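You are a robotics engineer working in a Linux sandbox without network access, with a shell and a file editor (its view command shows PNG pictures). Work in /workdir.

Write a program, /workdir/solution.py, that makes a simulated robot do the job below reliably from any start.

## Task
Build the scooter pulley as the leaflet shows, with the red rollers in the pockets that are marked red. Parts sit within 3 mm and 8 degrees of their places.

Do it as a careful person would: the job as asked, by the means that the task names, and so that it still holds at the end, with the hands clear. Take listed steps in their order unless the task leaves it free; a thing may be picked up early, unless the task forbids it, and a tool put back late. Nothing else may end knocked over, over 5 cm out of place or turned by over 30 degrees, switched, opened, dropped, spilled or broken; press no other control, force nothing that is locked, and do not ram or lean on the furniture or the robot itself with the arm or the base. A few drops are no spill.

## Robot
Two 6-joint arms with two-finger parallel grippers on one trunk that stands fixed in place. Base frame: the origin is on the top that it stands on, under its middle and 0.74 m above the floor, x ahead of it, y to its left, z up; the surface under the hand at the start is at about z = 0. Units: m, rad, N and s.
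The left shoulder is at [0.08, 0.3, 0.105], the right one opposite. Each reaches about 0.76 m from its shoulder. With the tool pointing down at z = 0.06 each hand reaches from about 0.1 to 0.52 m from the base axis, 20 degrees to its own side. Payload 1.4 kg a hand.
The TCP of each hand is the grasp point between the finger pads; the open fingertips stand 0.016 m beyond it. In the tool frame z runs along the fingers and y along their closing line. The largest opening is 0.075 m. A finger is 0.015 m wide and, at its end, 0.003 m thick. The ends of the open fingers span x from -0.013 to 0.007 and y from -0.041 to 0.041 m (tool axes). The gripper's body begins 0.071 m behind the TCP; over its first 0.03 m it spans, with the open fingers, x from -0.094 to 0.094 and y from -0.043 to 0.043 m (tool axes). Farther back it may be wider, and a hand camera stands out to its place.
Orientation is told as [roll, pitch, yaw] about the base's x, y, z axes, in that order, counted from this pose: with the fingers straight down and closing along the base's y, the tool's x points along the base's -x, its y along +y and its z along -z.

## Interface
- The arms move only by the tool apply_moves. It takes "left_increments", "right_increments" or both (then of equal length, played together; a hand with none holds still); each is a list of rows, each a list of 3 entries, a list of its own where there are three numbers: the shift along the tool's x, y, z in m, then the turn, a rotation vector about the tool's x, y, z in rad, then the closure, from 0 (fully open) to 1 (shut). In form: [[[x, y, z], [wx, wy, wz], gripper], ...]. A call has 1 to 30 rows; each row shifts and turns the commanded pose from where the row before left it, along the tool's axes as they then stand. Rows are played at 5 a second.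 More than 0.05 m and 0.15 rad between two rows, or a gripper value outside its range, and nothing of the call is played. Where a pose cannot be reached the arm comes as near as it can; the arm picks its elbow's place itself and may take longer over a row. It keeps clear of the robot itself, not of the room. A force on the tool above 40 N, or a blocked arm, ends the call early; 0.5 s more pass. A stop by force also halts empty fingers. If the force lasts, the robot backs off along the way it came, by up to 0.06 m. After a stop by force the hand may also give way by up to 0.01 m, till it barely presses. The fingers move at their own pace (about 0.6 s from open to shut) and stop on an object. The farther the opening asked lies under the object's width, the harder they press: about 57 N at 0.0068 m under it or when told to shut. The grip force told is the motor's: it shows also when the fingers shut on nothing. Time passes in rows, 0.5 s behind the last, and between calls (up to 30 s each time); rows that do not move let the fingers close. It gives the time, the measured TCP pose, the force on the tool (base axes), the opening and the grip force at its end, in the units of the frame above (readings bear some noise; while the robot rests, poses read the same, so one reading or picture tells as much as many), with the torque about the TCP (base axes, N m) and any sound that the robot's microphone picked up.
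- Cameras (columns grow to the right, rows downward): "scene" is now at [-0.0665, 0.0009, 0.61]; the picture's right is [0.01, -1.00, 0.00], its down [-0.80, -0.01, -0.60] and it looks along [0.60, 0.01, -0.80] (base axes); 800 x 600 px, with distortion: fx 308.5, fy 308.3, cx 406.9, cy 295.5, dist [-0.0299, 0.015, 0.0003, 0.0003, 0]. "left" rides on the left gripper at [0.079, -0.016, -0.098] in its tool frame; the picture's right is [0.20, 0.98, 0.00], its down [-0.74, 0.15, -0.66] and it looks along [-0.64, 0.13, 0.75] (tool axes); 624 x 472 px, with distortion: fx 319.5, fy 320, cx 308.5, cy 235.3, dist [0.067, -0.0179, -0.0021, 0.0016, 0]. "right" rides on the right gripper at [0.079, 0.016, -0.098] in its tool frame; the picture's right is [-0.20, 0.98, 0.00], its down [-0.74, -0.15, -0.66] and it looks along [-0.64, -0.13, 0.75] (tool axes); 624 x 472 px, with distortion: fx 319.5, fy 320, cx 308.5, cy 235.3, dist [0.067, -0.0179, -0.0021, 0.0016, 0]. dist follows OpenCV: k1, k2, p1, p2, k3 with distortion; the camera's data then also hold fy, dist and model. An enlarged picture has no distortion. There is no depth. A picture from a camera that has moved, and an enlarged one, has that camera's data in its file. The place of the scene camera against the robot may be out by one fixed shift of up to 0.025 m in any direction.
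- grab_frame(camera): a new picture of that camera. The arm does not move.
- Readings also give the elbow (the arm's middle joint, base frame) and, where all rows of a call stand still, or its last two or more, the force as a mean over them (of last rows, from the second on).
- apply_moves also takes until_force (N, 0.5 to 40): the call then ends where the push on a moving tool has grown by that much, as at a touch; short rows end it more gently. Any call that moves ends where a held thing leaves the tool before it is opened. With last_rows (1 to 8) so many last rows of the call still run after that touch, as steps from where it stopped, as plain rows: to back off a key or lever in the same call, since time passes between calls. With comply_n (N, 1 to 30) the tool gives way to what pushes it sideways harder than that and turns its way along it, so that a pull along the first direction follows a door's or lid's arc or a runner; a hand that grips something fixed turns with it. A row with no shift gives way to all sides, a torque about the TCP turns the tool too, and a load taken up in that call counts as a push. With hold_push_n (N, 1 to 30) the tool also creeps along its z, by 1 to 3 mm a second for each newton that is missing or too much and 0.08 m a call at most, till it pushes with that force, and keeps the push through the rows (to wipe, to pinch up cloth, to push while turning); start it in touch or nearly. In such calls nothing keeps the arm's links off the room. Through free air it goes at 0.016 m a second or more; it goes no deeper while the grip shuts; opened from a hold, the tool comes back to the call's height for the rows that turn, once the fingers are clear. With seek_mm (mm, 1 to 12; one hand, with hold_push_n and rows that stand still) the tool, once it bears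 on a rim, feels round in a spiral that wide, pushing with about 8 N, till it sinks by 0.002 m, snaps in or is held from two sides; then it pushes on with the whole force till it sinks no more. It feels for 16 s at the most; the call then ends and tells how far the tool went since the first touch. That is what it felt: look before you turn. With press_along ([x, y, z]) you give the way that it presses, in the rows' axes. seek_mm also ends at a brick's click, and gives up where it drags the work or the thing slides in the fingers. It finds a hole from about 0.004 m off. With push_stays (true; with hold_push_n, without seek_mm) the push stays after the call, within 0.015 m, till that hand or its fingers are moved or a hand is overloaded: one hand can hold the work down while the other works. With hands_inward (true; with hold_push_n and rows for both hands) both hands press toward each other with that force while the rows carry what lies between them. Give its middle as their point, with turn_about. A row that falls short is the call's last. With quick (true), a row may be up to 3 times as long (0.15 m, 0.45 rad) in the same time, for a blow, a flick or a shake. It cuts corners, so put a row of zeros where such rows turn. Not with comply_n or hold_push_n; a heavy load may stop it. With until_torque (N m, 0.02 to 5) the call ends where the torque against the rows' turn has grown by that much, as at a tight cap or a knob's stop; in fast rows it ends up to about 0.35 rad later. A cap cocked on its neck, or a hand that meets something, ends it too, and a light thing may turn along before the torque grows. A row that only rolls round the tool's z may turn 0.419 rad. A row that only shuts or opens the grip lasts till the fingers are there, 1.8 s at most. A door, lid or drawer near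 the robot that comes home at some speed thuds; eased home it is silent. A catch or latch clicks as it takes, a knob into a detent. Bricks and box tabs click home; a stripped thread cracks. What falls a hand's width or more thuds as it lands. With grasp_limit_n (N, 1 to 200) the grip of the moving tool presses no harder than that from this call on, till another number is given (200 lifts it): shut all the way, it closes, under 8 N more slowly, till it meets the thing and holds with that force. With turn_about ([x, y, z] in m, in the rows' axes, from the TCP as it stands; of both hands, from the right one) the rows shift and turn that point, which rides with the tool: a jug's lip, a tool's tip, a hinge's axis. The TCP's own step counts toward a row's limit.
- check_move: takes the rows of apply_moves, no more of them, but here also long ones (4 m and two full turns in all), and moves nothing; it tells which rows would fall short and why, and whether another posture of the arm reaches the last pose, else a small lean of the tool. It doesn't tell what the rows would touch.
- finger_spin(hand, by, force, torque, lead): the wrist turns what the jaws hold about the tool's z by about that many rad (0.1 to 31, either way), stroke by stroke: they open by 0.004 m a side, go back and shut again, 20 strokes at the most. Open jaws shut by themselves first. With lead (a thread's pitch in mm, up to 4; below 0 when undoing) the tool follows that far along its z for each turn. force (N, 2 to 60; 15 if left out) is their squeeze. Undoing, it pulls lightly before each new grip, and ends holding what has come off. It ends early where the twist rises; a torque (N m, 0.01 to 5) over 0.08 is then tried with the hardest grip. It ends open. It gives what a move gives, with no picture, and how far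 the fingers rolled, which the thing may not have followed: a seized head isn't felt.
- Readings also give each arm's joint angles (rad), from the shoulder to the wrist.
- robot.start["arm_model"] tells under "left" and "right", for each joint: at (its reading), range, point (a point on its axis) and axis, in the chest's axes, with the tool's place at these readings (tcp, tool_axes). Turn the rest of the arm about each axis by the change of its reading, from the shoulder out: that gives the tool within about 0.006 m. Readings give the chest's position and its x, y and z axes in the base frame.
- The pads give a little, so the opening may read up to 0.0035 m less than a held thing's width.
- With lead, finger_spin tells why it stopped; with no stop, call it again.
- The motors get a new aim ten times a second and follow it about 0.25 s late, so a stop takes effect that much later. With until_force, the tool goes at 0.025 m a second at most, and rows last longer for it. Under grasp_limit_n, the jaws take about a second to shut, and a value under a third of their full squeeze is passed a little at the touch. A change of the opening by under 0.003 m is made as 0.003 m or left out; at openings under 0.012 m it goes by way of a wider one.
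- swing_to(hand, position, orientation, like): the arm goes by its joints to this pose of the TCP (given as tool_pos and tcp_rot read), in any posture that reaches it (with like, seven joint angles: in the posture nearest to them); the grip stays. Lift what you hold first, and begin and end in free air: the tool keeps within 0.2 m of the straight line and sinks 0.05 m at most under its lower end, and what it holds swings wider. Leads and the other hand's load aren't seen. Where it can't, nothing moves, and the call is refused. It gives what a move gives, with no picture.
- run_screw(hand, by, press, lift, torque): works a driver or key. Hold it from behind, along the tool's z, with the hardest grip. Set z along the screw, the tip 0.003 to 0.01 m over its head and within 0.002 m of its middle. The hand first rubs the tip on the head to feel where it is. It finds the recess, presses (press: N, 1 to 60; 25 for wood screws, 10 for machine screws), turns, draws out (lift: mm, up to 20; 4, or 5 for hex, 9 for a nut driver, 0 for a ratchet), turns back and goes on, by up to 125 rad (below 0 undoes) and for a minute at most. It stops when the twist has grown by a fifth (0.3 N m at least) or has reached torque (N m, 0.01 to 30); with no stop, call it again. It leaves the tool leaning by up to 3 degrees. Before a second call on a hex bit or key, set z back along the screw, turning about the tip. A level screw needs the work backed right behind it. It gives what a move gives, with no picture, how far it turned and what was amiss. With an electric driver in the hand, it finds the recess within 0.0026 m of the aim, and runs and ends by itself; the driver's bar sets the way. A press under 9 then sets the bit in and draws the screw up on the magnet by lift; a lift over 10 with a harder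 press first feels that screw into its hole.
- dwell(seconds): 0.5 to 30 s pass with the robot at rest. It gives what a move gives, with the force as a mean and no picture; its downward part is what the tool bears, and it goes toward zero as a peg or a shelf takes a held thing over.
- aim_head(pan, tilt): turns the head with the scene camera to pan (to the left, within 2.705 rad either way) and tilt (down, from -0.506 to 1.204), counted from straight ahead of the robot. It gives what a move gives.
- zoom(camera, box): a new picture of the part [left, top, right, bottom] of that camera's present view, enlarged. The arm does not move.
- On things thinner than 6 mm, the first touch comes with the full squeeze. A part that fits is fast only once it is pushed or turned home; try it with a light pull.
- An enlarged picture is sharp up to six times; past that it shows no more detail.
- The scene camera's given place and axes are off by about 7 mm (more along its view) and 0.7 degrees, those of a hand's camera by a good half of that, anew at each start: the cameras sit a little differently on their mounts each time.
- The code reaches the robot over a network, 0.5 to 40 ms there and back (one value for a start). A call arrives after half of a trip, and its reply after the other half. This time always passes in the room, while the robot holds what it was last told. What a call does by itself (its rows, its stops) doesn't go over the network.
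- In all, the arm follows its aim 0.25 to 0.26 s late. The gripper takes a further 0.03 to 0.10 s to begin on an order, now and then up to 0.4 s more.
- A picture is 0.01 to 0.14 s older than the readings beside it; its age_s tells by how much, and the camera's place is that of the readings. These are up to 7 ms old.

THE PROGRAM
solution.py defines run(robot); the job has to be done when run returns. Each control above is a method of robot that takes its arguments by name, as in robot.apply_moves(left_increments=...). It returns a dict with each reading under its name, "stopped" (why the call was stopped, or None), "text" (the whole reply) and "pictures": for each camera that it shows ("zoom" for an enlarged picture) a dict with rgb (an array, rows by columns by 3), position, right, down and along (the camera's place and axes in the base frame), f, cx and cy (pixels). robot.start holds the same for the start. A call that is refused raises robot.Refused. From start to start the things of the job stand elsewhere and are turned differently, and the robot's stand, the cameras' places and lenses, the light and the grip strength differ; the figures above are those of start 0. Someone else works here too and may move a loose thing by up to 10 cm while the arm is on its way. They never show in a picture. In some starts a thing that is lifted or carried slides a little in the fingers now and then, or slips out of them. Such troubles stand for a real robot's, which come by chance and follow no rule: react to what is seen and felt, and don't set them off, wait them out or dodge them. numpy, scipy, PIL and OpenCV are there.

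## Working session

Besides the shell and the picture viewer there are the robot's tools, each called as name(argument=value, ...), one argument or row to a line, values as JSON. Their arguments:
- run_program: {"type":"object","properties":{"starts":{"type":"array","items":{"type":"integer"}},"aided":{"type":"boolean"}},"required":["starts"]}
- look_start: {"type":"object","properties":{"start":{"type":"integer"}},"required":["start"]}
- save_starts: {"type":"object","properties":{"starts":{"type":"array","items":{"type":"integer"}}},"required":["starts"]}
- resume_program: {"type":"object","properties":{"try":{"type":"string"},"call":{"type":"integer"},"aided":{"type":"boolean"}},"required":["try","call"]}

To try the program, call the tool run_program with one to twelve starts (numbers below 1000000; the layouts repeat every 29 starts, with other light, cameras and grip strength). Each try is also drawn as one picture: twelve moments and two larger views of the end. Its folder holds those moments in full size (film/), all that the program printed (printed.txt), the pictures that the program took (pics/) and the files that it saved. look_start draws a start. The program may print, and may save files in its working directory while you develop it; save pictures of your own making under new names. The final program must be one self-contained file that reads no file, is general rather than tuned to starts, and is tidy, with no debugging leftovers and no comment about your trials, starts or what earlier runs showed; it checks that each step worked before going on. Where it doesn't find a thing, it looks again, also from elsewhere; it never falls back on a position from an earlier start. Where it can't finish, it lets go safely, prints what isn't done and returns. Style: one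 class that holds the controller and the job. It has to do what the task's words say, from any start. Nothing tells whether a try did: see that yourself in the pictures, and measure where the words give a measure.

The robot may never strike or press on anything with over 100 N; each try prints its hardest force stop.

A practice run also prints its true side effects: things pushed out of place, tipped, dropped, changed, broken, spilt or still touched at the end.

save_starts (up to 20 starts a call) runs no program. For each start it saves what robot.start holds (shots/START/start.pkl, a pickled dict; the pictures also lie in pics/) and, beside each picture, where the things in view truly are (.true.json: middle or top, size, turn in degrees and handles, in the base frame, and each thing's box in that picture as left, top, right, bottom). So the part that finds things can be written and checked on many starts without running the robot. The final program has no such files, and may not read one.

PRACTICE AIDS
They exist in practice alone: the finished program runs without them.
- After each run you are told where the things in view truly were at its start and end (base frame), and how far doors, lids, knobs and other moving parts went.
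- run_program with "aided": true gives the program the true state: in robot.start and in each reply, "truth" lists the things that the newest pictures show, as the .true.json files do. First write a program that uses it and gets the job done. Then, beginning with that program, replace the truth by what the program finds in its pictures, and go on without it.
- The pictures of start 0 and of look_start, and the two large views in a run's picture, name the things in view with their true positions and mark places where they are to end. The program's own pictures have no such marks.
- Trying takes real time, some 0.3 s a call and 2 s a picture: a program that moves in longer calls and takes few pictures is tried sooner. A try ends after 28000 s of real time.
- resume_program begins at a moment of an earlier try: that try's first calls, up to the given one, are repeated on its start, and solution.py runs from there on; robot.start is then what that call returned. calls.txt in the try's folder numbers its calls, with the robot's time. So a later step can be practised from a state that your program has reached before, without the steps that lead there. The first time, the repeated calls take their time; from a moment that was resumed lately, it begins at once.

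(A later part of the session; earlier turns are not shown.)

```bash
cd /workdir && cat src/00_header.py src/10_geometry.py src/15_arm.py src/20_shapes.py src/25_parts.py
```

```text
"""Builds the scooter pulley: boss, red rollers, yellow rollers, ramp plate, guide shoes.

The scene camera maps the board. A hand camera then fits edge models of the parts, of the sheave
and of the fingers to its pictures: that calibrates the arm, guides each grasp and each insertion,
and checks the result.
"""
from types import SimpleNamespace as Record

import cv2
import numpy as np
from scipy.optimize import least_squares
from scipy.spatial.transform import Rotation

PIXEL_MIDDLE = 0.5
EDGE_NOISE = 2.0
BOARD_TOP = 0.015
UP = np.array([0.0, 0.0, 1.0])


# ---------------------------------------------------------------- poses

def rot(v):
    """Rotation matrix of a rotation vector."""
    return cv2.Rodrigues(np.asarray(v, float))[0]


def rotvec(R):
    return Rotation.from_matrix(R).as_rotvec()


def rx(a):
    return rot([a, 0, 0])


def ry(a):
    return rot([0, a, 0])


def rz(a):
    return rot([0, 0, a])


def pose(R=None, p=(0, 0, 0)):
    T = np.eye(4)
    if R is not None:
        T[:3, :3] = R
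    T[:3, 3] = p
    return T


def inv(T):
    return pose(T[:3, :3].T, -T[:3, :3].T @ T[:3, 3])


def apply(T, points):
    return np.asarray(points, float) @ T[:3, :3].T + T[:3, 3]


def nudge(T, d):
    """T shifted by d[:3] and turned by d[3:], both in its own axes."""
    return T @ pose(rot(d[3:]), d[:3])


def between(A, B):
    """The nudge that takes A to B."""
    D = inv(A) @ B
    return np.r_[D[:3, 3], rotvec(D[:3, :3])]


def turn_between(A, B):
    return np.arccos(np.clip(((A[..., :3, :3] * B[..., :3, :3]).sum((-1, -2)) - 1) / 2, -1, 1))


def shifted(T, d):
    """T shifted by d in the outer frame."""
    return pose(None, d) @ T


def yaw_of(T):
    return np.arctan2(T[1, 0], T[0, 0])


def wrap(angle, period=2 * np.pi):
    return (angle + period / 2) % period - period / 2


def unit(v):
    return v / np.maximum(np.linalg.norm(v, axis=-1, keepdims=True), 1e-12)


def levelled(T, z):
    return pose(rz(yaw_of(T)), [T[0, 3], T[1, 3], z])


def ball_round(middle, radius):
    """Points on a ball."""
    return middle + radius * unit(np.indices((3, 3, 3)).reshape(3, -1).T - 1.0)


# ---------------------------------------------------------------- the arm's geometry
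# Six angles, zero with the upper arm upright, the forearm level and the tool pointing down:
# turn about z, three pitches about y, a lean about x and the roll about z.

SIDE = {"left": 1, "right": -1}
AXES = (2, 1, 1, 1, 0, 2)
LINKS = np.array([[0.06, 0.3, 0.105], [0.02, 0, 0], [0, 0, 0.264], [0.245, 0, 0.06], [0, 0, -0.074], [0, 0, 0]])
TOOL = pose(np.diag([-1.0, 1.0, -1.0]), [-0.044, 0, -0.1663])
LOWEST = np.array([-2.5, -1.535, -1.535, -3.106, -1.535, -2.059])
HIGHEST = np.array([2.5, 2.059, 1.483, -0.035, 1.535, 2.059])


def axis_turns(axis, angles):
    i, j = (axis + 1) % 3, (axis + 2) % 3
    T = np.zeros(np.shape(angles) + (4, 4))
    T[..., axis, axis] = T[..., 3, 3] = 1
    T[..., i, i] = T[..., j, j] = np.cos(angles)
    T[..., j, i] = np.sin(angles)
    T[..., i, j] = -T[..., j, i]
    return T


def link_frames(hand, angles):
    """The frames of the six links and of the tool, in the base frame."""
    frames, T = [], np.eye(4)
    for k, axis in enumerate(AXES):
        step = axis_turns(axis, np.asarray(angles)[..., k])
        step[..., :3, 3] = LINKS[k] * [1, SIDE[hand], 1]
        T = T @ step
        frames.append(T)
    return frames + [T @ TOOL]


def forward(hand, angles):
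    return link_frames(hand, angles)[-1]


def inverse(hand, T):
    """The angles for tool poses, and how far (rad) they stay inside the limits; below zero: out of reach."""
    W = np.asarray(T) @ inv(TOOL)
    w = W[..., :3, 3] - LINKS[0] * [1, SIDE[hand], 1]
    turn = np.arctan2(w[..., 1], w[..., 0])
    M = axis_turns(2, -turn)[..., :3, :3] @ W[..., :3, :3]
    pitch = np.arctan2(M[..., 0, 2], M[..., 2, 2])
    lean = -np.arcsin(np.clip(M[..., 1, 2], -1, 1))
    roll = np.arctan2(M[..., 1, 0], M[..., 1, 1])
    out = np.hypot(w[..., 0], w[..., 1]) - LINKS[1, 0] - LINKS[4, 2] * np.sin(pitch)
    up = w[..., 2] - LINKS[4, 2] * np.cos(pitch)
    upper, fore = np.linalg.norm(LINKS[2:4], axis=1)
    cosine = (out ** 2 + up ** 2 - upper ** 2 - fore ** 2) / (2 * upper * fore)
    bend = np.arccos(np.clip(cosine, -1, 1))
    shoulder = np.arctan2(out, up) - np.arctan2(fore * np.sin(bend), upper + fore * np.cos(bend))
    elbow = bend - np.arctan2(LINKS[3, 0], LINKS[3, 2])
    angles = np.stack([turn, shoulder, elbow, pitch - shoulder - elbow, lean, roll], -1)
    room = np.minimum(angles - LOWEST, HIGHEST - angles).min(-1)
    return angles, np.minimum(room, 3 * (0.99 - cosine))


def jacobian(hand, angles):
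    """How each joint shifts the TCP and turns the tool, in the base's axes."""
    frames = link_frames(hand, angles)
    axes = np.array([T[:3, axis] for T, axis in zip(frames, AXES)])
    arms = frames[-1][:3, 3] - np.array([T[:3, 3] for T in frames[:6]])
    return np.c_[np.cross(axes, arms), axes].T


def told_angles(state, hand):
    q = np.delete(state[hand + "_joint angles"], 2) - np.array([0, 0, 1, 1, 1, 0]) * np.pi / 2
    return q * [-SIDE[hand], 1, 1, 1, SIDE[hand], SIDE[hand]]


def told_pose(state, hand):
    R = Rotation.from_euler("xyz", state[hand + "_tcp_rot"]).as_matrix()
    return pose(R @ TOOL[:3, :3], state[hand + "_tool_pos"])


def upright(yaw):
    """The tool's axes when it points straight down."""
    return rz(yaw) @ TOOL[:3, :3]


# ---------------------------------------------------------------- shapes
# A shape has faces (triangles that hide things), lines (segments that show in a picture)
# and barrels (rising profiles of radius and z, of which only the silhouette shows).

def shape(faces=(), lines=(), barrels=()):
    return Record(faces=np.reshape(faces, (-1, 3, 3)), lines=np.reshape(lines, (-1, 2, 3)),
                  barrels=list(barrels))


def joined(*shapes):
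    return shape(np.concatenate([s.faces for s in shapes]), np.concatenate([s.lines for s in shapes]),
                 [b for s in shapes for b in s.barrels])


def moved(T, s):
    return shape(apply(T, s.faces), apply(T, s.lines), s.barrels)


def around(s, count):
    return joined(*[moved(pose(rz(2 * np.pi * k / count)), s) for k in range(count)])


def path(points, closed=False):
    points = np.asarray(points, float)
    lines = np.stack([points, np.roll(points, -1, 0)], 1)
    return shape(lines=lines if closed else lines[:-1])


def arc(radius, z, start=0.0, end=2 * np.pi, count=72):
    a = np.linspace(start, end, count + 1)
    return np.c_[radius * np.cos(a), radius * np.sin(a), np.full(len(a), z)]


def strip(a, b):
    """The surface between two rows of points."""
    a, b = np.asarray(a, float), np.asarray(b, float)
    return shape(np.r_[np.stack([a[:-1], a[1:], b[1:]], 1), np.stack([a[:-1], b[1:], b[:-1]], 1)])


def fan(points):
    return shape([[points[0], a, b] for a, b in zip(points[1:-1], points[2:])])


def block(x, y, z, lined=True):
    low = np.array([[x[0], y[0], z[0]], [x[1], y[0], z[0]], [x[1], y[1], z[0]], [x[0], y[1], z[0]]])
    high = low + [0, 0, z[1] - z[0]]
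    solid = joined(fan(low), fan(high), strip(np.r_[low, low[:1]], np.r_[high, high[:1]]))
    if not lined:
        return solid
    return joined(solid, path(low, True), path(high, True), shape(lines=np.stack([low, high], 1)))


def turned(profile, count=24):
    """The surface that a profile of (radius, z) sweeps about z."""
    rings = [arc(r, z, count=count) for r, z in profile]
    return joined(*[strip(a, b) for a, b in zip(rings, rings[1:])])


def circles(*rings):
    return joined(*[path(arc(r, z)) for r, z in rings])


def in_metres(s):
    return shape(s.faces / 1000, s.lines / 1000, [np.array(b) / 1000 for b in s.barrels])


# ---------------------------------------------------------------- the things of the job (sizes in mm)

def sheave_shape(marked=()):
    """Pockets lie at multiples of 60 degrees, posts at 30, 150 and 270 degrees."""
    half, top = 7.62, 22.09
    corner = np.array([46.9, half, top])
    wedge = np.array([corner, [half * np.sqrt(3), half, top], rz(np.pi / 3) @ (corner * [1, -1, 1])])
    sector = joined(path(wedge), strip(wedge, wedge * [1, 1, 0.2]), fan(np.r_[wedge[1:2], arc(47.63, top, 0.16, 0.887, 4)]),
                    path([[28.95, -half, 10.48], [28.95, half, 10.48]]))
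    post = moved(pose(rz(np.pi / 6)), block((38, 49.65), (-1.83, 1.83), (top, 43)))
    mark = path([[46.98, -6.87, 24.41], [52, -6.87, 24.41], [52, 6.87, 24.41], [46.98, 6.87, 24.41]], True)
    rim = []
    for k in range(6):
        start, end = 0.166 * (k in marked), np.pi / 3 - 0.166 * ((k + 1) % 6 in marked)
        piece = [path(arc(r, 23.74, start, end, 12)) for r in (47.63, 51.8)] + [mark] * (k in marked)
        rim.append(moved(pose(rz(k * np.pi / 3)), joined(*piece)))
    wall = turned([(51.8, 4), (51.8, 23.74), (47.63, 23.74), (47.63, top)])
    hub = joined(turned([(16.1, 4), (16.1, 26.3), (15.44, 27.16), (12.37, 27.16), (12.37, 4)], 16),
                 circles((15.44, 27.16), (12.37, 27.16)))
    return in_metres(joined(around(sector, 6), around(post, 3), wall, hub, *rim))


def roller_shape():
    profile = [(0, -7), (8.25, -7), (9, -6.25), (9, 6.25), (8.25, 7), (0, 7)]
    return in_metres(joined(turned(profile, 16), shape(barrels=[profile])))


def boss_shape():
    profile = [(7.76, -14), (11.04, -14), (12, -13.2), (12, 13.2), (11.04, 14), (7.76, 14)]
    return in_metres(joined(turned(profile + profile[:1], 16), circles(*profile[:2], *profile[4:]),
                            shape(barrels=[profile[1:5]])))


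def plate_shape():
    radius, half, root = 46, 5.6, 33.6
    start = np.arcsin(half / radius)
    low = np.r_[[[radius * np.cos(start), -half, 0], [root, -half, 0], [root, half, 0]],
                arc(radius, 0, start, 2 * np.pi / 3 - start, 24)]
    high = low + [0, 0, 3]
    coarse = np.r_[0:3, 3:28:4]
    following = [rz(2 * np.pi / 3) @ high[1]]
    third = joined(path(low), path(high), strip(low[coarse], high[coarse]),
                   fan(np.r_[[[0, 0, 3]], high[1:3], following]), fan(np.r_[high[coarse[2:]], following]))
    hub = [(13, 3), (13, 14.3), (12.1, 15), (7.3, 15), (7.3, 0)]
    return in_metres(joined(around(third, 3), turned(hub, 16), circles(hub[0], hub[2], hub[3]), shape(barrels=[hub[:2]])))


def shoe_shape():
    """The opening faces +x, and the narrower foot is at the bottom."""
    pieces = []
    for half, bottom, top in ((8, -2.5, 7.5), (5.05, -7.5, -2.5)):
        side = np.array([[-6.5, half, bottom], [6.5, half, bottom], [6.5, 2.5, bottom], [-3, 2.5, bottom]])
        low = np.r_[side, side[::-1] * [1, -1, 1]]
        high = low + [0, 0, top - bottom]
        pieces += [path(low, True), shape(lines=np.stack([low, high], 1))] + [path(high, True)] * (top > 0)
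        pieces += [block(x, y, (bottom, top), lined=False) for x, y in
                   (((-6.5, -3), (-half, half)), ((-3, 6.5), (2.5, half)), ((-3, 6.5), (-half, -2.5)))]
    return in_metres(joined(*pieces))


def fingers_shape(gap):
    """Both fingers in the tool's frame, at a gap given in metres."""
    corners = np.array([[2, -0.2, 16], [-11.2, 0.05, 15.5], [-46.7, 1.55, -26], [2.2, 1.77, -33],
                        [2, 2.84, 16], [2.1, 7.57, -11.2], [2.2, 16.4, -33]]) + [0, 500 * gap, 0]
    pieces = []
    for side in (1, -1):
        tip, heel, back, root, outer_tip, knee, outer_root = corners * [1, side, 1]
        pieces += [path([root, tip, heel, back]), path([tip, outer_tip, knee, outer_root]), fan([root, tip, heel, back]),
                   fan([root, tip, outer_tip, knee, outer_root]), fan([back, heel, outer_tip, knee, outer_root])]
    return in_metres(joined(*pieces, block((-95, 8), (-62, 62), (-110, -40), lined=False)))


BOARD_HALF = np.array([0.36, 0.14])
BOARD = path(BOARD_HALF[[0, 1, 1]] * [[-1, -1, 0], [1, -1, 0], [1, 1, 0], [-1, 1, 0]], True)
LEAFLET = in_metres(path([[-210, -96, 0], [210, -96, 0], [210, 52, 265], [-210, 52, 265]], True))


def spins(count, flips=1):
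    return np.array([pose(rz(2 * np.pi * k / count) @ rx(np.pi * j)) for j in range(flips) for k in range(count)])


def rest(R, height, turns):
    """A way to lie on a level: the part's axes, the height of its origin and the yaws that look different."""
    return Record(R=R, height=height / 1000, yaws=np.radians(turns))


ROLLER_RESTS = [rest(rx(np.pi / 2), 9, range(0, 180, 15)), rest(np.eye(3), 7, [0])]
SHOE_RESTS = [rest(R, height, range(0, 360, 15)) for R, height in (
    (np.eye(3), 7.5), (ry(np.pi / 2), 6.5), (ry(-np.pi / 2), 6.5), (rx(np.pi / 2), 8), (rx(-np.pi / 2), 8), (rx(np.pi), 7.5))]

# alike: the turns that leave the part as it is; size: the radius of a ball round it.
BOSS = Record(name="boss", count=1, shape=boss_shape(), colour=None, alike=spins(24, 2), size=0.018, enough=0.5,
              rests=[rest(np.eye(3), 14, [0]), rest(rx(np.pi / 2), 12, range(0, 180, 12))])
RED = Record(name="red roller", count=3, shape=roller_shape(), colour="red", alike=spins(36, 2), size=0.011, enough=0.3,
             rests=ROLLER_RESTS)
YELLOW = Record(**{**vars(RED), "name": "yellow roller", "colour": "yellow"})
PLATE = Record(name="ramp plate", count=1, shape=plate_shape(), colour=None, alike=spins(3), size=0.046, enough=0.45,
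               rests=[rest(np.eye(3), 7, range(0, 120, 6))])
SHOE = Record(name="guide shoe", count=3, shape=shoe_shape(), colour="blue", alike=spins(1), size=0.012, enough=0.3,
              rests=SHOE_RESTS)
KINDS = (BOSS, RED, YELLOW, PLATE, SHOE)
```

```bash
cd /workdir && cat src/30_vision.py src/40_finding.py
```

```text
# ---------------------------------------------------------------- pictures

def view_of(picture):
    """A picture with its lens, and the camera's pose as the robot tells it."""
    axes = np.column_stack([picture["right"], picture["down"], picture["along"]])
    told = pose(Rotation.from_matrix(axes).as_matrix(), picture["position"])
    return Record(rgb=picture["rgb"], f=np.array([picture["f"], picture.get("fy", picture["f"])]),
                  centre=np.array([picture["cx"], picture["cy"]]) - PIXEL_MIDDLE,
                  dist=np.asarray(picture.get("dist", np.zeros(5)), float),
                  size=np.array(picture["rgb"].shape[1::-1]),
                  told=told, camera=told, screens=np.zeros((0, 3, 3)), slopes={})


def project(view, points):
    """Pixels of points that are given in the camera's axes."""
    points = np.asarray(points, float)
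    x, y = np.moveaxis(points[..., :2] / np.maximum(points[..., 2:], 1e-3), -1, 0)
    k1, k2, p1, p2, _ = view.dist
    r2 = np.minimum(x * x + y * y, 3.0)
    radial = 1 + k1 * r2 + k2 * r2 * r2
    u = x * radial + 2 * p1 * x * y + p2 * (r2 + 2 * x * x)
    v = y * radial + 2 * p2 * x * y + p1 * (r2 + 2 * y * y)
    return np.stack([u, v], -1) * view.f + view.centre


def rays(view, pixels):
    """Directions, in the camera's axes, of the lines of sight through pixels."""
    flat = (np.reshape(pixels, (-1, 1, 2)) - view.centre) / view.f
    flat = cv2.undistortPoints(flat, np.eye(3), view.dist)[:, 0]
    return np.c_[flat, np.ones(len(flat))]


def onto_level(view, camera, pixels, z):
    """Where the lines of sight through pixels meet the level z."""
    d = rays(view, pixels) @ camera[:3, :3].T
    return camera[:3, 3] + d * ((z - camera[2, 3]) / np.minimum(d[:, 2], -1e-3))[:, None]


def inside(view, pixels, margin=0.0):
    return np.all((pixels >= margin) & (pixels <= view.size - 1 - margin), -1)


def sample(image, pixels):
    pixels = np.asarray(pixels, np.float32)
    return cv2.remap(image, pixels[..., 0], pixels[..., 1], cv2.INTER_LINEAR, borderMode=cv2.BORDER_REPLICATE)


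def slopes(view, blur):
    """How brightness and two hues change along the columns and the rows, in units of the grain."""
    if blur not in view.slopes:
        r, g, b = np.moveaxis(np.log(view.rgb.astype(np.float32) + 25), -1, 0)
        image = cv2.GaussianBlur(np.dstack([(r + 2 * g + b) / 4, 0.8 * (r - b), 0.8 * (r + b - 2 * g)]), (0, 0), blur)
        gx, gy = (cv2.Sobel(image, cv2.CV_32F, i, 1 - i) for i in (1, 0))
        grain = np.median(np.sqrt((gx[::3, ::3] ** 2 + gy[::3, ::3] ** 2).sum(-1))) + 0.02 / blur
        view.slopes[blur] = gx / grain, gy / grain
    return view.slopes[blur]


def hidden(points, faces, slack=0.0006):
    """Which points lie behind a face; all in the camera's axes."""
    out = np.zeros(len(points), bool)
    faces = faces[(faces[:, :, 2] > 0.005).all(1)]
    if not len(faces) or not len(points):
        return out
    a, b, c = faces.transpose(1, 0, 2)
    sides = np.stack([np.cross(b, c), np.cross(c, a), np.cross(a, b)])
    volume = np.einsum("ij,ij->i", a, sides[0])
    keep = np.abs(volume) > 1e-13
    sides = (sides[:, keep] / volume[keep, None]).astype(np.float32)
    near = (points - slack * unit(points)).astype(np.float32)
    w = sides @ near.T
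    return ((w.min(0) > 0) & (w.sum(0) > 1)).any(0)


def silhouette(profile, eye):
    """The lines along which a round body turns away from the eye."""
    far, side = max(np.hypot(eye[0], eye[1]), 1e-6), np.arctan2(eye[1], eye[0])
    (r, z), (dr, dz) = profile[:-1].T, np.diff(profile, axis=0).T
    half = np.arccos(np.clip((dz * r + dr * (eye[2] - z)) / (np.maximum(dz, 1e-9) * far), -1, 1))
    lines = []
    for a in (side + half, side - half):
        for k in range(len(half)):
            if 0 < half[k] < np.pi:
                lines.append([[[q * np.cos(a[k]), q * np.sin(a[k]), h] for q, h in profile[k:k + 2]]])
            if k and half[k] != half[k - 1]:
                lines.append(path(arc(r[k], z[k], a[k - 1], a[k], 24)).lines)
    return lines


def outline(s, eye, step):
    """Points and directions along the lines of a shape, as seen from eye; in the shape's axes."""
    lines = np.concatenate([s.lines] + [line for profile in s.barrels for line in silhouette(profile, eye)])
    along = lines[:, 1] - lines[:, 0]
    length = np.linalg.norm(along, axis=1)
    ends = np.cumsum(length)
    at = np.arange(step / 2, ends[-1], step)
    i = np.searchsorted(ends, at)
    return lines[i, 1] - along[i] * ((ends[i] - at) / length[i])[:, None], along[i] / length[i, None]


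def seen_outline(view, s, T, screens, step):
    """The part of the outline that shows when the shape stands at T in the camera's axes."""
    points, along = outline(s, inv(T)[:3, 3], step)
    there = apply(T, points)
    keep = inside(view, project(view, there), 4) & (there[:, 2] > 0.02)
    keep &= np.linalg.norm(np.cross(unit(there), along @ T[:3, :3].T), axis=1) > 0.25
    keep[keep] = ~hidden(there[keep], apply(T, s.faces))
    if screens is not None:
        keep[keep] = ~hidden(there[keep], screens)
    return points[keep], along[keep]


def pixels_and_normals(view, T, points, along):
    pixels = project(view, apply(T, points))
    tangent = unit(project(view, apply(T, points + 1e-4 * along)) - pixels)
    return pixels, np.c_[tangent[:, 1], -tangent[:, 0]]


def edge_strength(view, blur, pixels, normals):
    """How much the picture looks like an edge across the normals, in units of the grain."""
    gx, gy = (sample(g, pixels) for g in slopes(view, blur))
    nx, ny = normals[..., :1, None], normals[..., 1:, None]
    across = np.linalg.norm(gx * nx + gy * ny, axis=-1)
    lengthwise = np.linalg.norm(gx * ny - gy * nx, axis=-1)
    return np.maximum(across - lengthwise, 0)


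def edge_peaks(view, blur, pixels, normals, reach):
    """Offsets of the edges along each normal, and their weights."""
    offsets = np.linspace(-reach, reach, 41)
    e = edge_strength(view, blur, pixels[:, None] + offsets[None, :, None] * normals[:, None], normals)
    left, mid, right = e[:, :-2], e[:, 1:-1], e[:, 2:]
    peak = (mid >= left) & (mid > right)
    bend = np.where(peak, 2 * mid - left - right, 1)
    at = offsets[1:-1] + np.where(peak, (right - left) / (2 * bend), 0) * (offsets[1] - offsets[0])
    return at, peak * mid ** 2 / (mid ** 2 + 4) * np.sqrt(np.minimum(mid, 25) / 4)


def fit_pose(view, s, T, prior, screens=None, spreads=(0.0012, 0.0007, 0.0004, 0.00025), step=0.0008):
    """Moves a shape from T (camera's axes) till its lines lie on the picture's edges.

    prior is the information matrix of a nudge from T. The result holds the pose, the
    information that the picture gave and the share of the outline that found an edge.
    """
    start = T
    scale = view.f[0] / T[2, 3]
    result = Record(T=T, info=np.zeros((6, 6)), share=0.0, count=0, misfit=np.inf)
    for spread in spreads:
        sigma = max(spread * scale, 0.7)
        blur = 1.0 if sigma < 2.2 else 1.6 if sigma < 5 else 3.0
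        points, along = seen_outline(view, s, T, screens, step)
        if len(points) < 12:
            return result
        pixels, normals = pixels_and_normals(view, T, points, along)
        at, weight = edge_peaks(view, blur, pixels, normals, 3.5 * sigma)
        J = np.stack([((project(view, apply(nudge(T, d), points)) - pixels) * normals).sum(1) / 1e-5
                      for d in 1e-5 * np.eye(6)], 1)
        off, d = between(start, T), np.zeros(6)
        for _ in range(8):
            gap = at - (J @ d)[:, None]
            w = weight * np.exp(-0.5 * (gap / sigma) ** 2)
            total = w.sum(1)
            trust = total / (total + 0.25)
            pull = (w * gap).sum(1) / (total + 1e-9)
            info = (J.T * trust) @ J / (EDGE_NOISE * sigma) ** 2
            d += np.linalg.solve(info + prior, J.T @ (trust * pull) / (EDGE_NOISE * sigma) ** 2 - prior @ (off + d))
        T = nudge(T, d)
    moved_by = between(start, T)
    return Record(T=T, info=info, share=float(trust.mean()), count=len(points), misfit=float(moved_by @ prior @ moved_by),
                  points=points, along=along, trust=trust, pull=pull)


def loose(shift, turn):
    """Information matrix for spreads of a shift (m) and a turn (rad); each one number or three."""
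    return np.diag(1 / np.r_[np.broadcast_to(shift, 3), np.broadcast_to(turn, 3)] ** 2)


def edge_maps(view, blur):
    """For twelve directions of the normal, how edge-like each pixel is, from 0 to 1."""
    if ("maps", blur) not in view.slopes:
        gx, gy = slopes(view, blur)
        xx, xy, yy = (gx * gx).sum(-1), (gx * gy).sum(-1), (gy * gy).sum(-1)
        turns = np.arange(12) * np.pi / 12
        across = [np.sqrt(np.abs(c * c * xx + 2 * c * s * xy + s * s * yy))
                  for c, s in zip(np.cos(turns).tolist(), np.sin(turns).tolist())]
        edges = [np.maximum(across[k] - across[k - 6], 0) for k in range(12)]
        view.slopes["maps", blur] = [np.pad((e / (e + 4))[1:-1, 1:-1], 1) for e in edges]
    return view.slopes["maps", blur]


def edge_score(view, pitch, pixels, normals):
    """Mean edge-likeness of an outline (rows) in each of many placings (columns) that lie pitch pixels apart."""
    maps = edge_maps(view, 1.0 if pitch < 1.5 else 1.6 if pitch < 3 else 3.0)
    turn = np.round(np.arctan2(normals[:, 1], normals[:, 0]) / np.pi * 12).astype(int) % 12
    return sum(sample(maps[k], pixels[turn == k]).sum(0) for k in np.unique(turn)) / len(pixels)


def slide_search(view, s, T, reach, screens=None, step=0.001, grid=0.0005):
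    """Slides the outline over the picture, up to reach (m) each way: the best pose and its score."""
    points, along = seen_outline(view, s, T, screens, step)
    if len(points) < 12:
        return T, 0.0
    scale = view.f[0] / T[2, 3]
    pixels, normals = pixels_and_normals(view, T, points, along)
    pitch = max(grid * scale, 1.0)
    line = np.arange(-reach * scale, reach * scale + pitch, pitch)
    shifts = np.stack(np.meshgrid(line, line), -1).reshape(-1, 2)
    score = edge_score(view, pitch, pixels[:, None] + shifts[None], normals)
    sight = unit(rays(view, project(view, T[:3, 3]) + shifts[np.argmax(score)])[0])
    return pose(T[:3, :3], sight * np.linalg.norm(T[:3, 3])), float(score.max())


# ---------------------------------------------------------------- finding things in a picture
# view.camera is the camera's pose in the room, view.screens are the faces known to stand in the way.

def colour_mask(view, colour):
    if colour not in view.slopes:
        r, g, b = np.moveaxis(np.log(cv2.GaussianBlur(view.rgb.astype(np.float32), (0, 0), 0.7) + 10), -1, 0)
        if colour == "red":
            mask = (r - g > 0.62) & (g - b < 0.55 * (r - g))
        elif colour == "yellow":
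            mask = (g - b > 0.78) & (r - g < 0.45 * (g - b))
        else:
            mask = (b - r > 0.42) & (b - g > 0.2)
        view.slopes[colour] = mask.astype(np.uint8)
    return view.slopes[colour]


def painted(view, faces):
    """The pixels that faces, given in the camera's axes, cover."""
    mask = np.zeros(view.rgb.shape[:2], np.uint8)
    corners = np.round(16 * project(view, faces[(faces[:, :, 2] > 0.005).all(1)])).astype(np.int32)
    for triangle in corners:
        cv2.fillConvexPoly(mask, triangle, 1, shift=4)
    return mask


def colour_match(view, kind, T):
    """How well, from 0 to 1, a part at T (camera's axes) and the patch of its colour cover each other."""
    body = painted(view, apply(T, kind.shape.faces))
    near = cv2.dilate(body, np.ones((3, 3), np.uint8), iterations=int(0.003 * view.f[0] / T[2, 3]) + 1)
    rows, columns = np.nonzero(near)
    pick = slice(None, None, len(rows) // 1500 + 1)
    rows, columns = rows[pick], columns[pick]
    if len(rows) < 10:
        return 0.0
    coloured, covered = colour_mask(view, kind.colour)[rows, columns] > 0, body[rows, columns] > 0
    front = unit(rays(view, np.c_[columns, rows])) * (np.linalg.norm(T[:3, 3]) - 0.3 * kind.size)
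    shown = coloured | ~hidden(front, view.screens)
    return (coloured & covered).sum() / max(((coloured | covered) & shown).sum(), 1)


def level_prior(T, shift=0.01, height=0.002, tilt=0.01, yaw=0.3):
    """Information, for nudges of T (room's axes), that it stays on its level."""
    turn = np.kron(np.eye(2), T[:3, :3])
    return turn.T @ loose([shift, shift, height], [tilt, tilt, yaw]) @ turn


def level_search(view, s, T, reach, step, grid=0.0007):
    """Shifts a shape on its level (room's axes), up to reach each way: the best score and its pose."""
    into = inv(view.camera)
    points, along = seen_outline(view, s, into @ T, view.screens, step)
    if len(points) < 12:
        return 0.0, T
    scale = view.f[0] / (into @ T)[2, 3]
    grid = max(1.2 / scale, grid)
    line = np.arange(-reach, reach + grid / 2, grid)
    shifts = np.stack(np.meshgrid(line, line, [0]), -1).reshape(-1, 3)
    pixels, normals = pixels_and_normals(view, into @ T, points, along)
    flow = np.stack([project(view, apply(into @ shifted(T, d), points)) - pixels for d in 1e-3 * np.eye(3)], 1) / 1e-3
    score = edge_score(view, grid * scale, pixels[:, None] + shifts @ flow, normals)
    return float(score.max()), shifted(T, shifts[np.argmax(score)])


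def fit_in_room(view, s, T, prior, coarse=0.0012):
    """fit_pose for a pose in the room's axes; the result also holds the pose in the camera's axes."""
    seen = inv(view.camera) @ T
    step = max(0.0008, 1.5 * seen[2, 3] / view.f[0])
    fit = fit_pose(view, s, seen, prior, view.screens, np.geomspace(coarse, 0.00022, 4 + (coarse > 0.0015)), step)
    fit.seen, fit.T = fit.T, view.camera @ fit.T
    return fit


def best_fit(view, s, guesses, reach, keep=3, **level):
    """Fits of the guesses whose outlines suit the picture best after a search on their level."""
    step = max(0.0012, np.ptp(s.faces[..., 0]) / 30)
    ranked = sorted((level_search(view, s, T, reach, step) for T in guesses), key=lambda found: -found[0])
    return [fit_in_room(view, s, T, level_prior(T, **level), 0.0016) for _, T in ranked[:keep]]


def best_slide(view, s, T, reach):
    """A fit for a camera whose own pose is known only roughly."""
    slides = []
    for yaw in np.array([-2, -1, 0, 1, 2]) * (0.02 + reach):
        seen = inv(view.camera) @ T @ pose(rz(yaw))
        slides += [slide_search(view, s, pose(seen[:3, :3], seen[:3, 3] * (1 + more * reach)), reach, None, 0.004, 0.0012)
                   for more in (-1.6, -0.8, 0, 0.8, 1.6)]
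    fits = [fit_in_room(view, s, view.camera @ seen, loose(0.02, 0.1), 0.0025)
            for seen, _ in sorted(slides, key=lambda found: -found[1])[:4]]
    return max(fits, key=lambda fit: fit.share)


def rate(view, kind, fit):
    """Gives a fit its quality: from its edges and, for coloured parts, from its colour."""
    fit.quality = fit.share
    if kind.colour and fit.count:
        fit.quality = np.sqrt(fit.share) * colour_match(view, kind, fit.seen) ** 2
    return fit


def spot(view, kind, pixel, rests, level=BOARD_TOP):
    """The best fit of a part that lies, in any of its ways, on a level at about this pixel."""
    fits = []
    for way in rests:
        middle = onto_level(view, view.camera, pixel, level + way.height)[0]
        guesses = [pose(rz(yaw) @ way.R, middle) for yaw in way.yaws]
        for fit in best_fit(view, kind.shape, guesses, 0.003 if kind.colour else 0.012, height=0.003):
            rate(view, kind, fit).quality -= 0.04 * (way is not kind.rests[0])
            fits.append(fit)
    return max(fits, key=lambda fit: fit.quality)


def on_board(board, points, margin=0.0):
    return np.all(np.abs(apply(inv(board), points)[..., :2]) < BOARD_HALF + margin, -1)


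def board_spots(board, apart):
    """The middles of cells that cover the board."""
    x, y = (np.linspace(-half, half, 2 * int(np.ceil(2 * half / apart)) + 1)[1::2] for half in BOARD_HALF)
    return apply(board, np.stack(np.meshgrid(x, y, [0]), -1).reshape(-1, 3))


def from_above(view, image, middle, reach, grid):
    """An image as it lies on the level of middle: the cells' places and what they show."""
    line = np.arange(-reach, reach, grid)
    places = middle + np.stack(np.meshgrid(line, line, [0]), -1)[:, :, 0]
    there = apply(inv(view.camera), places)
    pixels = project(view, there)
    return places, sample(image, pixels), inside(view, pixels) & (there[..., 2] > 0.5 * np.abs(there[..., :2]).max(-1))


def peaks(places, score, apart, count):
    """The places of the highest scores that lie some cells apart."""
    top = (score == cv2.dilate(score, np.ones((2 * apart + 1,) * 2, np.uint8))) & (score > 0)
    return places[top][np.argsort(-score[top])[:count]]


def grey_discs(view, level, count):
    """Places where something grey, of the size of the sheave or the plate, has light wood round it."""
    grid = 0.004
    wood = view.rgb[..., 1].astype(np.float32) - view.rgb[..., 2]
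    places, wood, shown = from_above(view, wood, np.array([0.3, 0, level]), 0.7, grid)
    middle = cv2.filter2D(wood, -1, (lambda disc: disc / disc.sum())(cv2.circle(np.zeros((21, 21)), (10, 10), 10, 1, -1)))
    wood = cv2.blur(wood, (5, 5))
    ring = [np.roll(wood, tuple(np.round(d[:2]).astype(int)), (0, 1)) for d in arc(0.072 / grid, 0, count=12)[1:]]
    return peaks(places, (np.percentile(ring, 35, axis=0) - middle).astype(np.float32) * shown, 10, count)


def candidates(view, kind, board, rests):
    """Pixels at which such a part may lie on or beside the board."""
    into = inv(view.camera)
    if kind is PLATE:
        places = grey_discs(view, BOARD_TOP + 0.008, 3)
    elif kind is BOSS:
        cells = board_spots(board, 0.06)
        cells = cells[inside(view, project(view, apply(into, cells)))]
        found = [level_search(view, kind.shape, pose(rz(yaw) @ way.R, cell + way.height * UP), 0.042, 0.003, 0.0012)
                 for way in rests for yaw in way.yaws for cell in cells]
        places = np.reshape([T[:3, 3] for _, T in sorted(found, key=lambda f: -f[0])], (-1, 3))
    else:
        _, _, stats, middles = cv2.connectedComponentsWithStats(
            cv2.morphologyEx(colour_mask(view, kind.colour), cv2.MORPH_CLOSE, np.ones((5, 5), np.uint8)))
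        places = onto_level(view, view.camera, stats[:, :2] + (stats[:, 2:4] - 1) / 2, BOARD_TOP + 0.008)
        area = stats[:, 4] * (apply(into, places)[:, 2] / view.f[0] / kind.size) ** 2
        places = places[(area > 0.5) & (area < 5)]
    return project(view, apply(into, places[on_board(board, places, 0.0)]))


def marked_pockets(view, seen):
    """Which of the six pockets have a red mark on the rim."""
    marks = apply(seen, arc(0.0495, 0.0244, count=6)[:6])
    r, g, _ = sample(cv2.blur(np.log(view.rgb.astype(np.float32) + 10), (3, 3)), project(view, marks)[None])[0].T
    return [k for k in range(6) if r[k] - g[k] > np.min(r - g) + 0.4]


def find_board(view, sheave):
    """The board's pose; its fixture holds the sheave a little off its middle."""
    guesses = [pose(rz(yaw), sheave[:3, 3]) @ pose(None, [0, 0.02, 0]) for yaw in np.radians(np.arange(0, 360, 1.5))]
    _, T = max((level_search(view, BOARD, T, 0.005, 0.012) for T in guesses), key=lambda found: found[0])
    return fit_in_room(view, BOARD, T, level_prior(T, height=0.003), 0.006)


def find_leaflet(view, board):
    """The pose of the leaflet's stand, which is behind the board."""
    guesses = [board @ pose(rz(yaw), [x, 0.26, -BOARD_TOP]) for x in np.arange(-0.2, 0.21, 0.04) for yaw in (-0.04, 0, 0.04)]
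    _, T = max((level_search(view, LEAFLET, T, 0.025, 0.01) for T in guesses), key=lambda found: found[0])
    return fit_in_room(view, LEAFLET, T, level_prior(T, height=0.003), 0.006)
```

```bash
cd /workdir && cat src/50_room.py src/55_grasps.py
```

```text
# ---------------------------------------------------------------- where the hand truly is
# arm.errors: six joint offsets, six sags per N m, a nudge of the tool and a shift of the arm's foot.

ERROR_SPREADS = np.r_[0.03, 0.012, 0.012, 0.04, 0.04, 0.04, 0.001, 0.002, 0.002, 0.01, 0.01, 0.01,
                      0.004, 0.002, 0.002, 0.008, 0.008, 0.008, 0.02, 0.02, 0.002]
MASSES = ((1, [0, 0, 0.13], 1.47), (2, [0.12, 0, 0.055], 0.98), (3, [0.03, 0, -0.06], 0.47),
          (4, [0, 0, -0.03], 0.4), (5, [0, 0, -0.09], 0.6))


def joint_errors(arm, angles):
    frames = link_frames(arm.name, angles)
    loads = np.zeros(np.shape(angles))
    for link, middle, mass in MASSES:
        at = frames[link][..., :3, :] @ np.r_[middle, 1]
        for k, T in enumerate(frames[:link + 1]):
            loads[..., k] += (np.cross(at - T[..., :3, 3], -9.81 * mass * UP) * T[..., :3, AXES[k]]).sum(-1)
    return arm.errors[:6] + loads * arm.errors[6:12]


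def tool_at(arm, angles):
    """The tool's pose in the room when the joints read these angles."""
    T = forward(arm.name, angles + joint_errors(arm, angles))
    return shifted(nudge(T, arm.errors[12:18]), arm.errors[18:])


def angles_for(arm, T):
    """The readings that put the tool at T in the room, and how far they stay inside the limits."""
    true, room = inverse(arm.name, shifted(T, -arm.errors[18:]) @ inv(nudge(np.eye(4), arm.errors[12:18])))
    angles = true - joint_errors(arm, true - arm.errors[:6])
    return angles, np.minimum(room + 0.05, inverse(arm.name, forward(arm.name, angles))[1])


def calibrated(arm, sights, sheave):
    """The errors that best explain sights of the sheave: pairs of readings and of its pose in the camera."""
    angles = np.array([a for a, _ in sights])

    def misses(errors):
        tools = tool_at(Record(name=arm.name, errors=errors), angles)
        miss = np.array([between(sheave, T @ arm.eye @ seen) for T, (_, seen) in zip(tools, sights)])
        return np.r_[(miss / np.repeat([0.0005, 0.003], 3)).ravel(), errors / ERROR_SPREADS]

    return least_squares(misses, arm.errors, x_scale=ERROR_SPREADS, loss="soft_l1", f_scale=3).x


def lifted(hand, angles, height, tilt=2.0):
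    """The angles with the TCP straight above; the tool tilts outward (rad/m), which keeps it in reach."""
    T = forward(hand, angles)
    T[..., :3, :3] = forward(hand, angles - [0, tilt * height, 0, 0, 0, 0])[..., :3, :3]
    return inverse(hand, shifted(T, height * UP))[0]


# ---------------------------------------------------------------- keeping clear
# The robot is a set of balls (x, y, z, radius); small things are upright pillars (x, y, top, radius).

LINK_BALLS = ((1, [[0, 0, z, 0.04] for z in (0.06, 0.11, 0.16, 0.21)]),
              (2, [[0, 0, 0, 0.055], [0.04, 0, 0.05, 0.045]] + [[x, 0, 0.06, 0.04] for x in (0.1, 0.15, 0.2)]),
              (3, [[0, 0, 0, 0.048], [0.06, 0, -0.03, 0.042], [0.065, 0, -0.074, 0.045], [0, 0, -0.074, 0.044]]))
FINGER_BALLS = np.array([[0.5, 1.5, 14.5, 1.5], [-4.6, 1.5, 14.3, 1.5], [-9.7, 1.5, 14, 1.5], [-0.5, 2.3, 5, 2.5],
                         [-9, 2.3, 5, 2.5], [-17, 2.3, 5, 2.5], [-1.5, 3.5, -7, 3.5], [-14, 3.5, -7, 3.5],
                         [-26, 3.5, -7, 3.5], [-4, 7, -24, 7], [-20, 7, -24, 7], [-37, 7, -24, 7], [-62, 9, -41, 8]])


def hand_balls(hand, gap):
    """The balls of the hand in the tool's frame, the fingers first."""
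    finger = FINGER_BALLS + [0, 500 * gap, 0, 0]
    body = np.array([[x, max(500 * gap + 10, 28), -58, 19] for x in (-76, -44, -10)])
    rest_of_it = [[-76, 0, -60, 19], [-10, 0, -60, 19], [-44, 0, -90, 36], [-44, 0, -125, 36],
                  [20, -6 * SIDE[hand], -92, 14], [52, -12 * SIDE[hand], -100, 14], [88, -18 * SIDE[hand], -108, 26]]
    return np.r_[finger, finger * [1, -1, 1, 1], body, body * [1, -1, 1, 1], rest_of_it] / 1000


def carried(T, balls):
    """Balls as they ride with poses T."""
    balls = np.asarray(balls, float)
    middles = balls[:, :3] @ np.swapaxes(T[..., :3, :3], -1, -2) + T[..., None, :3, 3]
    return np.concatenate([middles, np.broadcast_to(balls[:, 3:], middles.shape[:-1] + (1,))], -1)


def arm_balls(arm, angles, gap):
    """The balls of the links and those of the hand, in the room."""
    frames = link_frames(arm.name, angles + arm.errors[:6])
    links = [carried(shifted(frames[link], arm.errors[18:]), balls) for link, balls in LINK_BALLS]
    return np.concatenate(links, -2), carried(tool_at(arm, angles), hand_balls(arm.name, gap))


def off_balls(balls, others):
    apart = np.linalg.norm(balls[..., :, None, :3] - others[..., None, :, :3], axis=-1)
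    return (apart - balls[..., :, None, 3] - others[..., None, :, 3]).min((-1, -2))


def off_pillars(balls, pillars):
    d = balls[..., None, :3] - pillars[:, :3]
    beside, above = np.hypot(d[..., 0], d[..., 1]) - pillars[:, 3], d[..., 2]
    apart = np.where((beside > 0) & (above > 0), np.hypot(beside, above), np.maximum(beside, above))
    return (apart - balls[..., None, 3]).min((-1, -2))


def off_leaflet(balls, leaflet):
    """Clearance from the leaflet's stand and from the wall behind it."""
    x, y, z = np.moveaxis(apply(inv(leaflet), balls[..., :3]), -1, 0)
    out = np.stack([np.abs(x) - 0.21, z - 0.265, 0.488 * z - 0.873 * (y + 0.096)])
    stand = np.linalg.norm(np.maximum(out, 0), axis=0) + np.minimum(out.max(0), 0)
    return (np.minimum(stand, 0.11 - y) - balls[..., 3]).min(-1) - 0.005


def pillars_round(radius, start, count, top, size):
    return np.c_[arc(radius, top, start, start + 2 * np.pi, count)[1:], np.full(count, size)] / 1000


SHEAVE_PILLARS = np.r_[[[0, 0, 0.0225, 0.052], [0, 0, 0.028, 0.016]], pillars_round(40.5, np.pi / 6, 3, 43, 3),
                       pillars_round(47, np.pi / 6, 3, 43, 3)]
BOARD_PILLARS = np.r_[pillars_round(60, np.pi / 4, 4, 14, 12) - [0, 0.02, 0, 0], [[-0.135, 0.025, 0.008, 0.007]]]


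def part_pillars(kind, T):
    if kind is PLATE:
        return carried(T, [[0, 0, 0.003, 0.046], [0, 0, 0.015, 0.013]])
    corners = kind.shape.faces.reshape(-1, 3) @ T[:3, :3].T
    return np.r_[T[:3, 3] + corners[:, 2].max() * UP, np.hypot(*corners[:, :2].T).max()][None]


def eased(count):
    """Shares of the way, row by row, for a move that starts and ends gently."""
    return (1 - np.cos(np.pi * np.arange(1, count + 1) / count))[:, None] / 2


def curve(start, via, end, shares):
    """Angles on the parabola that runs from start through via to end."""
    return start + shares * (end - start) + 4 * shares * (1 - shares) * (via - (start + end) / 2)[..., None, :]


def paced(hand, start, end, stride, via=None):
    """The fewest rows of angles from start to end in which no step is longer than stride or turns too far."""
    via = (start + end) / 2 if via is None else via
    for count in range(2, 200):
        angles = curve(start, via, end, eased(count))
        T = forward(hand, np.r_[[start], angles])
        turns = turn_between(T[1:], T[:-1])
        if np.linalg.norm(np.diff(T[:, :3, 3], axis=0), axis=1).max() < stride and turns.max() < 0.14:
            break
    return angles


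# ---------------------------------------------------------------- grasps and seats

FINGERTIP = np.array([-0.0046, 0, 0.0158])
PITCHES = np.radians(np.arange(-42, 43, 7))
HOVER = 0.03
CRUISE = 0.115


def grasp(yaw, pitch, height):
    """The tool's pose over a part's origin, with the middle of the fingertips at that height."""
    R = upright(yaw) @ ry(pitch)
    return pose(R, height * UP - R @ FINGERTIP)


def grasps_of(kind):
    """The tool's poses in a part's frame (but for the turns that leave the part as it is), and the width held."""
    if kind is BOSS:
        return np.array([grasp(0, pitch, 0.004) for pitch in PITCHES]), 0.024
    if kind is PLATE:
        return np.array([grasp(yaw, pitch, 0.007 + 0.004 * abs(pitch))
                         for yaw in np.radians(range(0, 120, 12)) for pitch in PITCHES]), 0.026
    if kind is SHOE:
        return np.array([grasp(yaw, pitch, 0.001) for yaw in (0, np.pi) for pitch in PITCHES]), 0.016
    return np.array([pose(rx(np.pi / 2)) @ grasp(0, 0, -0.0005)]), 0.014


def seat(kind, turn, radius, heights, slack, R=None, rolls=0.0):
    """A part's place in the sheave's frame, at a turn (degrees) and a radius (mm).

    heights (mm) of the part's origin: where it enters, where it is let go and where it ends.
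    slack: the shifts (mm) outward and sideways and the three turns (degrees) that still let it in.
    """
    axes = pose(rz(np.radians(turn))) @ pose(None, [radius / 1000, 0, 0])
    entry, release, home = np.array(heights) / 1000
    return Record(kind=kind, axes=axes, T=axes @ pose(R), entry=entry, release=release,
                  home=axes @ pose(R, [-rolls / 1000, 0, home]), slack=np.r_[np.array(slack[:2]) / 1000, np.radians(slack[2:])])


def seats_of(marked):
    seats = [seat(BOSS, 0, 0, (41.2, 27, 14), (0.35, 0.35, 1.5, 1.5, 90)),
             seat(PLATE, 30, 0, (28, 28, 28), (0.4, 0.4, 1.2, 1.2, 0.5))]
    seats += [seat(RED if k in marked else YELLOW, 60 * k, 27.5, (31.1, 25, 19), (1.3, 0.45, 2.5, 20, 2), rx(np.pi / 2), 2.5)
              for k in range(6)]
    return seats + [seat(SHOE, turn, 40, (50.5, 36, 33.5), (0.7, 0.45, 2, 3, 2)) for turn in (30, 150, 270)]


def load_balls(kind, held):
    """The balls of a held part in the tool's frame."""
    if kind is PLATE:
        return carried(held, np.c_[np.r_[arc(0.041, 0, count=16), arc(0.02, 0, count=6)], np.full(24, 0.006)])
    return carried(held, [[0, 0, 0, kind.size]])
```

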